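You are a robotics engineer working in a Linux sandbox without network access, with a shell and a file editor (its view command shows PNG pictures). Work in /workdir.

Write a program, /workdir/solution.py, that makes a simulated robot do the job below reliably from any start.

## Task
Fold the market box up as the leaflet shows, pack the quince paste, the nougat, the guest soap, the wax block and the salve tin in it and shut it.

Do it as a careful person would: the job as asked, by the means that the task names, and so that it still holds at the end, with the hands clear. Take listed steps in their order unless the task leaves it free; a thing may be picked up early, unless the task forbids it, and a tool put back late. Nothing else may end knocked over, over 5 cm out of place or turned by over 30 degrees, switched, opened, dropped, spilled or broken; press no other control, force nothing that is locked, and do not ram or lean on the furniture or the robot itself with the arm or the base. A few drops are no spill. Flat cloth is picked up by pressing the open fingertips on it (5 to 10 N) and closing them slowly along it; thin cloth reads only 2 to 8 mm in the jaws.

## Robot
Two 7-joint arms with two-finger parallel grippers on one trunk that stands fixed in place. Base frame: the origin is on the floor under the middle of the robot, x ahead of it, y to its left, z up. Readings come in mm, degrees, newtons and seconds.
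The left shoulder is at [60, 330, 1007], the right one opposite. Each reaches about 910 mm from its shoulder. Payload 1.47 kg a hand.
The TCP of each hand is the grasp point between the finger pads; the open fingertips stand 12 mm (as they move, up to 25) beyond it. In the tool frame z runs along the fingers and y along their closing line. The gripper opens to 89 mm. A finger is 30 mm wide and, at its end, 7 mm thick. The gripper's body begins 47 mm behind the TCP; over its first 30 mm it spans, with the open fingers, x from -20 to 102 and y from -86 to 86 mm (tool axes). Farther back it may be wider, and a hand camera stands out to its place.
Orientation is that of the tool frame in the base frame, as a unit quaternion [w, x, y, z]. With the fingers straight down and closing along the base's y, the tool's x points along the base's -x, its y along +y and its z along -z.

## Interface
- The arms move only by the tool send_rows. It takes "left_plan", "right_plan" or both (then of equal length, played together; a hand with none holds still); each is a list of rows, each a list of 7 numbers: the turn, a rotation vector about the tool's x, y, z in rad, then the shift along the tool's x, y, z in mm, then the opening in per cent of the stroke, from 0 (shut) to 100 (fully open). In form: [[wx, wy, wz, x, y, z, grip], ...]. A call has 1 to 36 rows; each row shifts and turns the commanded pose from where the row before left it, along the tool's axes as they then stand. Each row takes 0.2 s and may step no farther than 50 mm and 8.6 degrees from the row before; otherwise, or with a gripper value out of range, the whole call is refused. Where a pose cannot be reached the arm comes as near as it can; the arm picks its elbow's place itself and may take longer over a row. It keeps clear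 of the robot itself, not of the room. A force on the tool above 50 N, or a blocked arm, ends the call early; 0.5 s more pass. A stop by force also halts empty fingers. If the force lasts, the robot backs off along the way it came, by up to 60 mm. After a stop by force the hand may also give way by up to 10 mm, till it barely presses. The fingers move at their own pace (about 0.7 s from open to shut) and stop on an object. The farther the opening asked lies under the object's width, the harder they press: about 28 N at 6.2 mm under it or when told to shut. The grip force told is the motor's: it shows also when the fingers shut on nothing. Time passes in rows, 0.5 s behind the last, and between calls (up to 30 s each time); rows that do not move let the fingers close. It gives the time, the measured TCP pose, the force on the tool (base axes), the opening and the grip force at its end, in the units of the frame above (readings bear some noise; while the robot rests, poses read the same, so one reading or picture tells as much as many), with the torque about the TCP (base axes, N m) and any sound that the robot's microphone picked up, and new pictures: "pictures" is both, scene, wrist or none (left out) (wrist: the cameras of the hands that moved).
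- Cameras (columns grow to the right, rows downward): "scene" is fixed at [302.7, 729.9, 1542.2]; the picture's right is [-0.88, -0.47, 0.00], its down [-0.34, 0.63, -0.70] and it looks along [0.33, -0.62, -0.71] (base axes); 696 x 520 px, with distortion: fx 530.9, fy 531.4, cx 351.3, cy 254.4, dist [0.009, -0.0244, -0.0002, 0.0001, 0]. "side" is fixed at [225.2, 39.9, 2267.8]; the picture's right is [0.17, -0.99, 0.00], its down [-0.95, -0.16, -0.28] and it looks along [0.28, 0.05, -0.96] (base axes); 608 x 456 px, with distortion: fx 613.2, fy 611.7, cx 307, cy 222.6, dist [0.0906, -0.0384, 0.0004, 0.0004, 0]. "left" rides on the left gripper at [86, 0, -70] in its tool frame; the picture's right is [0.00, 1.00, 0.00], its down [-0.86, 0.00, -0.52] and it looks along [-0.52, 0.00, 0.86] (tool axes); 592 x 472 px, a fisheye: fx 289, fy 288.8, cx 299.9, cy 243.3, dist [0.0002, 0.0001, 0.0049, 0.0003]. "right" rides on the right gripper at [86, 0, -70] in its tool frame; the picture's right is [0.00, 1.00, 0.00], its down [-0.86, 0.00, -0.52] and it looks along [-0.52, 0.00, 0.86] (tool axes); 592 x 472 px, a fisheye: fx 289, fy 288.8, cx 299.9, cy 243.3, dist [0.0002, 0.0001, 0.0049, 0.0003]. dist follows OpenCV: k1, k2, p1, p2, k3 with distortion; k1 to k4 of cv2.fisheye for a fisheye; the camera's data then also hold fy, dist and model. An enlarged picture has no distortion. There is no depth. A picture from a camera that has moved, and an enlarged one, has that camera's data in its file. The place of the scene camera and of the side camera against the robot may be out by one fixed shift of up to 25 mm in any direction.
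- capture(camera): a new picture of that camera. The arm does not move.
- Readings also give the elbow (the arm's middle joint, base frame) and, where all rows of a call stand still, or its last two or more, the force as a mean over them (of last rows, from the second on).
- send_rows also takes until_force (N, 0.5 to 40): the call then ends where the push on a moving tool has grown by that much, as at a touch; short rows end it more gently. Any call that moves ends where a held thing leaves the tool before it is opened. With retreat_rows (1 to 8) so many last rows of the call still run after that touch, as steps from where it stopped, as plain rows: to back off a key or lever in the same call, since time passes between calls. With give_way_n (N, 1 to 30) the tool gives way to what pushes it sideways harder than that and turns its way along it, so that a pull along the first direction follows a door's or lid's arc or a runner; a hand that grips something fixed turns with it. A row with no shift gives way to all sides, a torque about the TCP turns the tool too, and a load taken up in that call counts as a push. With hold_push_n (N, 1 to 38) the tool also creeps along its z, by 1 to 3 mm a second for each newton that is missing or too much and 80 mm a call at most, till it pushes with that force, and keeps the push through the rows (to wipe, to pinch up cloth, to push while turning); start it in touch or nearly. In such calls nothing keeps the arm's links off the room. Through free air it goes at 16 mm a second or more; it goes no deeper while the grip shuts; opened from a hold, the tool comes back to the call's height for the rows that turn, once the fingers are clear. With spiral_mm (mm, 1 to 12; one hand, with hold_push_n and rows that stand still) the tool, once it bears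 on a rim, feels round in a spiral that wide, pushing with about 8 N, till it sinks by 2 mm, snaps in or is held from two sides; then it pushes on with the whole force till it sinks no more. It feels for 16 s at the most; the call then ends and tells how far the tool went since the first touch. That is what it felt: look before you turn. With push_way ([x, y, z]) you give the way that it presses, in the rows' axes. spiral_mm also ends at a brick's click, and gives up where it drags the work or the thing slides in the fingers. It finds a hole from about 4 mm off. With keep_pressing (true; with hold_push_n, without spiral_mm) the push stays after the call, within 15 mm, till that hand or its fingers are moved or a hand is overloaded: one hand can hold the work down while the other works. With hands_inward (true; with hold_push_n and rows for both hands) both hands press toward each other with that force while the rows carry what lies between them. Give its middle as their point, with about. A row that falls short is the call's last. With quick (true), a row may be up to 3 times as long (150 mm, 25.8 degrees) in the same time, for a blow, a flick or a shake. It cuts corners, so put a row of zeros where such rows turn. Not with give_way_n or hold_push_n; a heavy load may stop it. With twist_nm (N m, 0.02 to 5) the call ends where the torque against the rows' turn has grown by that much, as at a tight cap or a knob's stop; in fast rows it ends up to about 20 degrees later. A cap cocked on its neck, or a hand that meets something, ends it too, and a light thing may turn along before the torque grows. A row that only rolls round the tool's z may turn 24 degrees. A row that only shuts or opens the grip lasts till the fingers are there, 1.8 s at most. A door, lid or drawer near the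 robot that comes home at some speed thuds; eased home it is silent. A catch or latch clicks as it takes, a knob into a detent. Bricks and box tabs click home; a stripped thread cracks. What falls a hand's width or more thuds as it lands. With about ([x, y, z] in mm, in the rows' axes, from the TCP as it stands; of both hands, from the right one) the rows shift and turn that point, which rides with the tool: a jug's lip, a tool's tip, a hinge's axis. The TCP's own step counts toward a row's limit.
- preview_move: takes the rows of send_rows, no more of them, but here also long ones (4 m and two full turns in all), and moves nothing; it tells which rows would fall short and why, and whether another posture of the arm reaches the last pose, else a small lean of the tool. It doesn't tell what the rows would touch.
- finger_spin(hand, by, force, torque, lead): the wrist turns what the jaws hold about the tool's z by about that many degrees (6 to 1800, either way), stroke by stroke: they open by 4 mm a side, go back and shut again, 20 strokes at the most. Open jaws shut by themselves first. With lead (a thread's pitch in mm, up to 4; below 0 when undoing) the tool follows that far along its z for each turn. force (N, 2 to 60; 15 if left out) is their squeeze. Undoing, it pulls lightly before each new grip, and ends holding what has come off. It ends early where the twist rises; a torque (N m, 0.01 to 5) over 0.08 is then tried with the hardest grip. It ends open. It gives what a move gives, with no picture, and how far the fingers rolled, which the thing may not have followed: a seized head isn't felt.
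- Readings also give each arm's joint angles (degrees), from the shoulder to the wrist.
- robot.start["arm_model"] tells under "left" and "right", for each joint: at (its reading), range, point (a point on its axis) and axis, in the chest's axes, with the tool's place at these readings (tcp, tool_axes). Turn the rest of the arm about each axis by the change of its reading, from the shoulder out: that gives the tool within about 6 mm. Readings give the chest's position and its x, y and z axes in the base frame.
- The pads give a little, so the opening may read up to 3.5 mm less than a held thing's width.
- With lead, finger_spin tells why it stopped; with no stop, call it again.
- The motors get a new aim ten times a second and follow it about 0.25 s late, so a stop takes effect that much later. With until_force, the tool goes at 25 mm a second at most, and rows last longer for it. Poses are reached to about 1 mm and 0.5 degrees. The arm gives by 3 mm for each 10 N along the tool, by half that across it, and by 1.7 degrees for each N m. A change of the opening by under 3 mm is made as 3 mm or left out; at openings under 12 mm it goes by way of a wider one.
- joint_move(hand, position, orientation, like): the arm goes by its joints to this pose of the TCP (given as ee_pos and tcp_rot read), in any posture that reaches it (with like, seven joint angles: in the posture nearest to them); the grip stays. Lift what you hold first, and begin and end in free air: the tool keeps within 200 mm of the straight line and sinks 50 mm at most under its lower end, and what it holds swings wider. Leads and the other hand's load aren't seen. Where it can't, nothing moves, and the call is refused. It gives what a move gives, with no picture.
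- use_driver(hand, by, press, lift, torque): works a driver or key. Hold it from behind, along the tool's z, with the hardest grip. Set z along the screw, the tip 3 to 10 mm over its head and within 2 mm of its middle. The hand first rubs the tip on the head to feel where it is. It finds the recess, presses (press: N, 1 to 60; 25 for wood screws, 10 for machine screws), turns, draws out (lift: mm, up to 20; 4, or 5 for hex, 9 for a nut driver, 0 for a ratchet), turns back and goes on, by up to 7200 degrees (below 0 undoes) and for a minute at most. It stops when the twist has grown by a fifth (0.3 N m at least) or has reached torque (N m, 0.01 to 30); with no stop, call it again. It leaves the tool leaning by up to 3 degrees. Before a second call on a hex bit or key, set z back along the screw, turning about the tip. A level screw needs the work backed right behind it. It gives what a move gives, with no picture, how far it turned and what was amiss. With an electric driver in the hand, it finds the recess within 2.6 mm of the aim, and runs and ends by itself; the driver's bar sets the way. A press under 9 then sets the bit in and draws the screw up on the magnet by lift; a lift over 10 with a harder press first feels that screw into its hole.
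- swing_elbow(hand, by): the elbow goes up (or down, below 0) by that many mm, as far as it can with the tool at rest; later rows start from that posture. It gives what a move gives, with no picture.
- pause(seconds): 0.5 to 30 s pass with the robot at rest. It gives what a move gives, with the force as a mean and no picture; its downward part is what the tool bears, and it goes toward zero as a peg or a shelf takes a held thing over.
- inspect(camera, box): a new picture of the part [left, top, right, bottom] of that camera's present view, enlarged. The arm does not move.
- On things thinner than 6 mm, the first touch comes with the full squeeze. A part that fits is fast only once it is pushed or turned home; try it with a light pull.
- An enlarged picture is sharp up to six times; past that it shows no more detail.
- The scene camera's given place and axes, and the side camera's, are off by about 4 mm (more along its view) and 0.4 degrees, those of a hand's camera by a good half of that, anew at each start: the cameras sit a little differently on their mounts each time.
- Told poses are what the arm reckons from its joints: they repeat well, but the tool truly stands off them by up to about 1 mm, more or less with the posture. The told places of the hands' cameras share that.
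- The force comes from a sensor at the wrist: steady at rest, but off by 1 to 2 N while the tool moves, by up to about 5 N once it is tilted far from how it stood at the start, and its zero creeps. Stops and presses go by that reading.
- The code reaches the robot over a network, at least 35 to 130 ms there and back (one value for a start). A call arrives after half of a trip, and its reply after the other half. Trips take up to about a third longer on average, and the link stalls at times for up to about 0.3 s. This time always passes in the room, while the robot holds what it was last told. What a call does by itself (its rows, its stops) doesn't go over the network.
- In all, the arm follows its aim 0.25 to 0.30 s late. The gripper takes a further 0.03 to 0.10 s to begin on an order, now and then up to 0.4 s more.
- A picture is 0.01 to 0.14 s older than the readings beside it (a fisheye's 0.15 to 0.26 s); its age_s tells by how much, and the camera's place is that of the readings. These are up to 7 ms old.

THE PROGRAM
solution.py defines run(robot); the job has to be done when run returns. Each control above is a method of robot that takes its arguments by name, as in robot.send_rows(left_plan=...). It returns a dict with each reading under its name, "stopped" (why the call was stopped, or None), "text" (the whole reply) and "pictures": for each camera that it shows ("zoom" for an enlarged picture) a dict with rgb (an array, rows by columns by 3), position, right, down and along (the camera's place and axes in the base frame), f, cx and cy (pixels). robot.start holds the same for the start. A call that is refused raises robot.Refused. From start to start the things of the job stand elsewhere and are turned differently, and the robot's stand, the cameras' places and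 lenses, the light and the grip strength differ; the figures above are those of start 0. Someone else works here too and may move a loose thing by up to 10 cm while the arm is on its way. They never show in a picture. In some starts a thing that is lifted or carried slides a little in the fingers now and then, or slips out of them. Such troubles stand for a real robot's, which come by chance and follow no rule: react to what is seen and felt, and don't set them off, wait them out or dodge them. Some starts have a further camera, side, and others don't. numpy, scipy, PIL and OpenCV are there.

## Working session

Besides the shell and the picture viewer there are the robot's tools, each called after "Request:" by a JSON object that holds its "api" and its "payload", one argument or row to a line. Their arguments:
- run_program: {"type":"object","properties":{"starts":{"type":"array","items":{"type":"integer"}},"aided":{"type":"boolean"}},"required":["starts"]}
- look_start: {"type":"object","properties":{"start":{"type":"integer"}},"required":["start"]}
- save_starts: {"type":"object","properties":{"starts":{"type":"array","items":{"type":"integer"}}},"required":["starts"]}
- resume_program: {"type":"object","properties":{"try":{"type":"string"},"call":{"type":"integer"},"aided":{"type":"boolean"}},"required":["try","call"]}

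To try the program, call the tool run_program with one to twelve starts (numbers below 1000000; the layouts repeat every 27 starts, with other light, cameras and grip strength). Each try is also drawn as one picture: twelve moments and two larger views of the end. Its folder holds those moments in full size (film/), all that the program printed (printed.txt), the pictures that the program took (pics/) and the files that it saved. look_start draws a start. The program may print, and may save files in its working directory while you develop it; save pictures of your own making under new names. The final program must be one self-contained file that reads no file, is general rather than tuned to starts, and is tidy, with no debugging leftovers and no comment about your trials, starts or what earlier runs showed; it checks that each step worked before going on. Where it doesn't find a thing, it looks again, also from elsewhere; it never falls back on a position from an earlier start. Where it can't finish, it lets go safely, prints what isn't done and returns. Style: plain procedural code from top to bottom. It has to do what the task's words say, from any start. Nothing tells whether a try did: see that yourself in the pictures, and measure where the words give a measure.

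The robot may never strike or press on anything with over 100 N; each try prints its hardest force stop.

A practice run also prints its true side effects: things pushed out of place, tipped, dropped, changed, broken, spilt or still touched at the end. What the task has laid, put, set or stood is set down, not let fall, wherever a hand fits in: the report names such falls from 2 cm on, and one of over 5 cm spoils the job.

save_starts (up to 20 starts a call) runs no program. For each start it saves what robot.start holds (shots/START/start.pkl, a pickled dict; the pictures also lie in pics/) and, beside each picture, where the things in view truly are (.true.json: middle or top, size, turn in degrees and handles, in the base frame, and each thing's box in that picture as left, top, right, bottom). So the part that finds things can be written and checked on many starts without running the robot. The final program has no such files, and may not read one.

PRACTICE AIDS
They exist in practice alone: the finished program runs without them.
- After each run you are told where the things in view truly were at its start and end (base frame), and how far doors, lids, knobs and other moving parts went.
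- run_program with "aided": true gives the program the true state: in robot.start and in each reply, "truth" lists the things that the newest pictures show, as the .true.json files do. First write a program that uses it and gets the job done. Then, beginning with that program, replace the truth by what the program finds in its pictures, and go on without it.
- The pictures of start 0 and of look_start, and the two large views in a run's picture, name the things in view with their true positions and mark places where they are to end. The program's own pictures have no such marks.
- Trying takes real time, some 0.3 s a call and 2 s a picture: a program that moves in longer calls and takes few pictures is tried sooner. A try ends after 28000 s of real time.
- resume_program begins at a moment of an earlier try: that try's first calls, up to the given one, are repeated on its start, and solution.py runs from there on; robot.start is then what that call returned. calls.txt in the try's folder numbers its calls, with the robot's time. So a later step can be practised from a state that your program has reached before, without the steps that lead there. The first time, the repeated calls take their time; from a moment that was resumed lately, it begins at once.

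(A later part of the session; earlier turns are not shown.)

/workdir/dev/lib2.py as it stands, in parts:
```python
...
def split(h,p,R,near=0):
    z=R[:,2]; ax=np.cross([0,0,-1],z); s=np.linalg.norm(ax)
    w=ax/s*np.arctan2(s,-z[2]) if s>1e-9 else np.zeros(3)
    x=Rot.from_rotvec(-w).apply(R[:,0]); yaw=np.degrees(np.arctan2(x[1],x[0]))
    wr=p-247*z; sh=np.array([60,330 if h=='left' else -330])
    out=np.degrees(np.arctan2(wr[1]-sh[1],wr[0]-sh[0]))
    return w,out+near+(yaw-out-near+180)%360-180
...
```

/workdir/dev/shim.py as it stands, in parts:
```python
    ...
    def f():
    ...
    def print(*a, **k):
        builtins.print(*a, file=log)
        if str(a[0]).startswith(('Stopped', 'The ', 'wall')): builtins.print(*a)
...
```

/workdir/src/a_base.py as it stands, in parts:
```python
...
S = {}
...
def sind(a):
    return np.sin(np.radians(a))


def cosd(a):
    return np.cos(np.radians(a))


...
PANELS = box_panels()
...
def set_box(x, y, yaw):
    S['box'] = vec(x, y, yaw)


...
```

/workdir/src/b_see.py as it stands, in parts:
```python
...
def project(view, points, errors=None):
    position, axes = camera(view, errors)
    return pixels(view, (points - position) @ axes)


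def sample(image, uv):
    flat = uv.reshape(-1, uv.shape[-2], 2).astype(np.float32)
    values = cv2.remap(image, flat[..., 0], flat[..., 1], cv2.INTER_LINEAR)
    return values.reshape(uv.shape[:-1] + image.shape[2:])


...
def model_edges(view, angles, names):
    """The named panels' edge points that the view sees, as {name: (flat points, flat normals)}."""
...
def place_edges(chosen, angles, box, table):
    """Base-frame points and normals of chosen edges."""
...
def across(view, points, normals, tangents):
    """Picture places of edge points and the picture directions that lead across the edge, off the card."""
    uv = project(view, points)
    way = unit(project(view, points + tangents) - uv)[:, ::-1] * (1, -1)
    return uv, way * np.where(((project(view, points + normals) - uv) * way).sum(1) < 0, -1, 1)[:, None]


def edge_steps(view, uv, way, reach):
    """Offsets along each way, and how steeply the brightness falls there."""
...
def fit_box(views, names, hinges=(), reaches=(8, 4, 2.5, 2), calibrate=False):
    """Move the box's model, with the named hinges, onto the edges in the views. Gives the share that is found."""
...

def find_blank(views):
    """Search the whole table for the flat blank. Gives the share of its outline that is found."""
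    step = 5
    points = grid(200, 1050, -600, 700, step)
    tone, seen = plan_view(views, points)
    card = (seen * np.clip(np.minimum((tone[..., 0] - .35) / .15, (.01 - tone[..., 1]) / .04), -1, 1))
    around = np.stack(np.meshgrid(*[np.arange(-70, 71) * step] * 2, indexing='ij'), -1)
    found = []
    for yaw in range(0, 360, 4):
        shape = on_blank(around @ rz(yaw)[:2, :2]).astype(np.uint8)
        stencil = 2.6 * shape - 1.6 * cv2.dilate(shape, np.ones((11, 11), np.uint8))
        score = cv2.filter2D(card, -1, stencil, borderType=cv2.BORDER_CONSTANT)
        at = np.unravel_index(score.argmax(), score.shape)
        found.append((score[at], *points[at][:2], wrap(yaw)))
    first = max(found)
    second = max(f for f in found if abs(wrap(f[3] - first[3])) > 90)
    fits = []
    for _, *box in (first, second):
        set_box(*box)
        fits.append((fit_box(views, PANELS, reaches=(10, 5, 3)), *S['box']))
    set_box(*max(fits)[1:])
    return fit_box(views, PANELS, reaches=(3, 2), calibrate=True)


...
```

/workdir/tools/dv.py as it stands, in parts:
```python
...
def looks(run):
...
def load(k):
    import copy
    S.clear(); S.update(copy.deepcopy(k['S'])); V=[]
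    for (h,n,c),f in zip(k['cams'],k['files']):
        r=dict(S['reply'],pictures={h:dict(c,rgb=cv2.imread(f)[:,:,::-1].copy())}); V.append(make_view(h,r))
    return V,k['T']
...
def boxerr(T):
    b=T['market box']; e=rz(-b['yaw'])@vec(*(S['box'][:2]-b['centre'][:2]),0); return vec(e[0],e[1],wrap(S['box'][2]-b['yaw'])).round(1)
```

View /workdir/view/a.png

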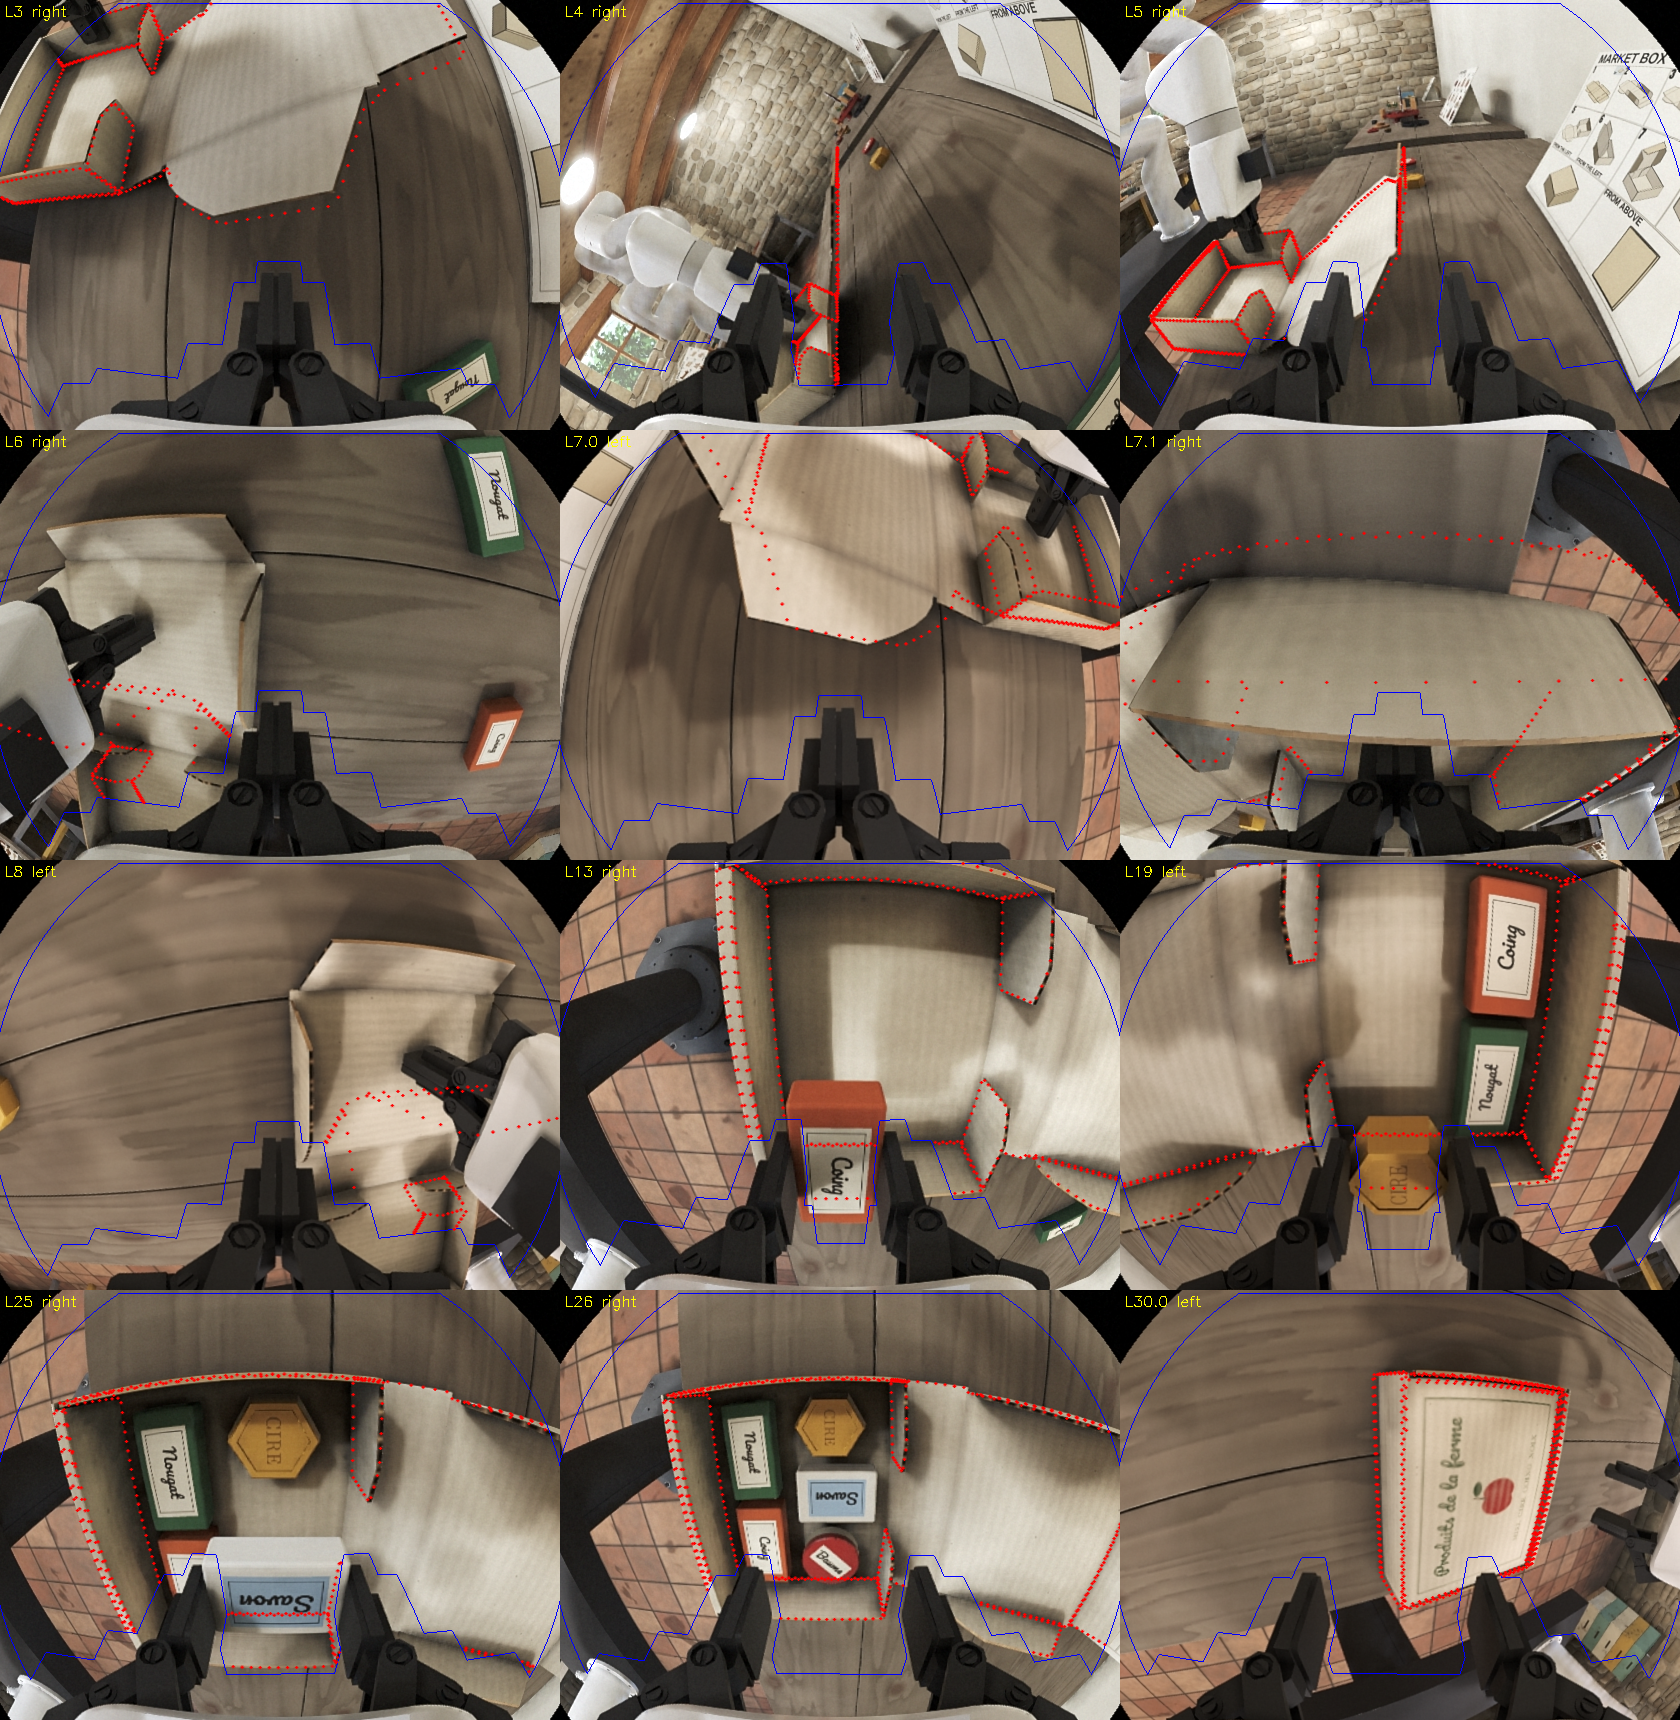

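```bash
cd /workdir; python3 - <<'E'
s=open('src/b_see.py').read()
new='''def carried_by(hinge):
    """A panel and all the panels that turn with it."""
    names = [hinge]
    for name, (parent, *_) in PANELS.items():
        names += [name] * (parent in names)
    return names


def scan_hinge(views, hinge):
    """The angle, out of all that a hinge may have, at which the views best show the edges that turn with it."""
    scores = []
    for a in range(0, 121, 3):
        angles, found = dict(S['angles'], **{hinge: a}), [[]]
        for view in views:
            chosen = model_edges(view, angles, carried_by(hinge))
            if chosen:
                _, fall = edge_steps(view, *across(view, *place_edges(chosen, angles, S['box'], S['table'])), 3)
                found.append(np.clip((np.maximum(fall, -.7 * fall).max(1) - .03) / .1, 0, 1))
        found = np.concatenate(found)
        scores.append(((found - .35).sum() / np.sqrt(len(found) + 10), a))
    return max(scores)[1]


def search_box(views):
    """Search around the box's last place for where its outline stands out light from the table."""
    shifts = np.stack(np.meshgrid(*[np.arange(-126, 127, 6.)] * 2, [0]), -1).reshape(-1, 1, 3)
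    chosen = [model_edges(view, S['angles'], PANELS) for view in views]
    found = []
    for turn in range(-30, 31, 3):
        score = np.zeros(len(shifts))
        for view, edges in zip(views, chosen):
            if edges:
                points, normals, _ = (v[::3] for v in place_edges(edges, S['angles'], S['box'] + (0, 0, turn), S['table']))
                light = np.where(view['clear'], cv2.GaussianBlur(view['log'][..., 1], (0, 0), 2), np.nan)
                light = np.pad(light[:-1, :-1].astype(np.float32), ((0, 1), (0, 1)), constant_values=np.nan)
                inner, outer = (sample(light, project(view, points + s * normals + shifts)) for s in (-5, 5))
                score += np.clip(np.nan_to_num(inner - outer) * (outer > 0), -.4, .4).sum(1)
        found.append((score.max(), *shifts[score.argmax(), 0, :2], turn))
    S['box'] = S['box'] + max(found)[1:]
    return fit_box(views, PANELS, reaches=(12, 8, 4, 2.5, 2))


def find_blank(views):'''
s=s.replace('def find_blank(views):',new)
open('src/b_see.py','w').write(s)
E
cat > tools/t6.py <<'E'
exec(open('/workdir/tools/dv.py').read())
for run in sys.argv[1:]:
    for i,k in enumerate(looks(run)):
        if k['by'][0]!='locate': continue
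        V,T=load(k); b=T['market box']
        if b['tilt']>5: continue
        for n,v in T.items():
            if 'now' in v and n in PANELS: S['angles'][n]=v['now']
        set_box(*b['centre'][:2],b['yaw']); sh=fit_box(V,PANELS)
        H={'side_up':['left side','right side'],'ear_in':[n for n in PANELS if 'ear' in n],'fold_back':['back'],'fold_flap':['back','flap'],'fold_wings':['left wing','right wing','flap','back'],'shut_box':['lid'],'carry_box':['left wing','right wing','flap','back']}.get(k['by'][1],[])
        if len(V)==1 and k['by'][1] in('side_up','ear_in'): H=[h for h in H if h.startswith(V[0]['hand'])]
        t=time.time(); o=' '.join('%s %d/%d'%(''.join(w[0] for w in h.split()) if ' ' in h else h,S['angles'].get(h,0),scan_hinge(V,h)) for h in H)
        print(run,i,k['by'][1],[v['hand'][0] for v in V],'%.2f'%sh,o,'%.1fs'%(time.time()-t))
E
python3 tools/t6.py 043_start0 047_start0 042_start12 041_start2 2>&1 | cut -c1-150
```

```text
043_start0 14 side_up ['r'] 0.81 rs 70/69 0.2s
043_start0 15 side_up ['l'] 0.77 ls 69/69 0.2s
043_start0 16 ear_in ['l'] 0.78 lfe 86/84 lbe 0/0 0.2s
043_start0 17 ear_in ['l'] 0.78 lfe 86/93 lbe 86/90 0.2s
043_start0 18 ear_in ['r'] 0.83 rfe 90/96 rbe 0/0 0.2s
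043_start0 19 ear_in ['r'] 0.81 rfe 90/87 rbe 88/84 0.2s
047_start0 0 fold_front ['r'] 0.91  0.0s
047_start0 1 fold_front ['r'] 0.85  0.0s
047_start0 2 fold_back ['l', 'r'] 0.78 back 0/0 0.7s
047_start0 3 fold_back ['r'] 0.70 back 32/57 0.4s
047_start0 4 fold_flap ['r'] 0.66 back 32/33 flap 0/48 0.5s
047_start0 5 fold_flap ['r'] 0.70 back 33/30 flap 94/27 0.5s
047_start0 7 fold_wings ['l', 'r'] 0.86 lw 1/6 rw 92/120 flap 46/45 back 29/27 1.4s
047_start0 9 fold_wings ['l', 'r'] 0.76 lw 92/90 rw 92/99 flap 46/42 back 29/27 1.4s
047_start0 10 carry_box ['r'] 0.77 lw 92/96 rw 92/120 flap 46/120 back 29/27 0.7s
047_start0 11 carry_box ['r'] 0.77 lw 92/96 rw 92/120 flap 46/120 back 29/27 0.7s
047_start0 27 carry_box ['r'] 0.81 lw 92/90 rw 92/120 flap 46/120 back 29/27 0.7s
047_start0 28 carry_box ['r'] 0.81 lw 92/90 rw 92/120 flap 46/120 back 29/30 0.7s
047_start0 29 shut_box ['r'] 0.84 lid 65/90 0.3s
047_start0 30 shut_box ['l', 'r'] 0.83 lid 93/90 0.6s
041_start2 20 side_up ['r'] 0.81 rs 70/72 0.3s
041_start2 21 side_up ['l'] 0.77 ls 69/69 0.3s
041_start2 24 ear_in ['r'] 0.74 rfe 89/93 rbe -1/0 0.2s
041_start2 25 ear_in ['r'] 0.79 rfe 89/99 rbe 89/93 0.2s
041_start2 26 fold_front ['r'] 0.88  0.0s
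041_start2 27 fold_front ['r'] 0.90  0.0s
```

```bash
cd /workdir; sed -i 's/for a in range(0, 121, 3):/for a in range(0, 121, 2):/' src/b_see.py; cat > tools/t7.py <<'E'
exec(open('/workdir/tools/dv.py').read())
rs=np.random.RandomState(0); run=sys.argv[1]; LK=looks(run)
for i in map(int,sys.argv[2:]):
    o=''
    for mag in (0,15,50,95):
        V,T=load(LK[i]); b=T['market box']
        for n,v in T.items():
            if 'now' in v and n in PANELS and n!='flap': S['angles'][n]=v['now']
        a=rs.rand()*360; set_box(b['centre'][0]+mag*cosd(a),b['centre'][1]+mag*sind(a),b['yaw']+rs.uniform(-1,1)*min(mag/2,20))
        b0=S['box'].copy(); s1=fit_box(V,PANELS); e1=boxerr(T); S['box']=b0
        t=time.time(); s2=search_box(V)
        o+=' | %d: %.2f(%.0f) %.2f(%.0f)'%(mag,s1,np.abs(e1).max(),s2,np.abs(boxerr(T)).max())
    print(i,LK[i]['by'][1],len(V),o,'%.1fs'%(time.time()-t))
E
python3 tools/t7.py 047_start0 2 7 9 10 13 19 25 26 27 30
```

```text
2 fold_back 2  | 0: 0.78(2) 0.78(2) | 15: 0.32(13) 0.78(2) | 50: 0.18(47) 0.78(2) | 95: 0.17(88) 0.78(2) 1.3s
7 fold_wings 2  | 0: 0.86(1) 0.86(1) | 15: 0.30(14) 0.86(1) | 50: 0.26(41) 0.86(1) | 95: 0.15(81) 0.86(1) 1.6s
9 fold_wings 2  | 0: 0.76(1) 0.76(1) | 15: 0.41(12) 0.76(1) | 50: 0.22(48) 0.76(1) | 95: 0.27(97) 0.76(1) 2.2s
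10 carry_box 1  | 0: 0.77(3) 0.77(3) | 15: 0.31(8) 0.37(114) | 50: 0.23(49) 0.38(114) | 95: 0.40(101) 0.33(105) 1.0s
13 look_at 1  | 0: 0.80(1) 0.37(104) | 15: 0.39(15) 0.34(97) | 50: 0.17(36) 0.43(91) | 95: 0.21(101) 0.33(53) 0.9s
19 look_at 1  | 0: 0.84(0) 0.84(0) | 15: 0.52(12) 0.36(48) | 50: 0.33(43) 0.32(45) | 95: 0.22(93) 0.26(107) 0.9s
25 look_at 1  | 0: 0.77(1) 0.32(73) | 15: 0.46(11) 0.35(76) | 50: 0.25(48) 0.32(74) | 95: 0.20(89) 0.47(168) 1.1s
26 look_at 1  | 0: 0.86(0) 0.43(27) | 15: 0.57(9) 0.40(110) | 50: 0.35(44) 0.28(99) | 95: 0.27(78) 0.28(99) 1.2s
27 carry_box 1  | 0: 0.81(1) 0.55(133) | 15: 0.47(9) 0.43(18) | 50: 0.21(44) 0.35(80) | 95: 0.34(94) 0.43(24) 1.0s
30 shut_box 2  | 0: 0.83(1) 0.83(1) | 15: 0.48(8) 0.83(1) | 50: 0.19(50) 0.83(1) | 95: 0.18(92) 0.52(9) 1.8s
```

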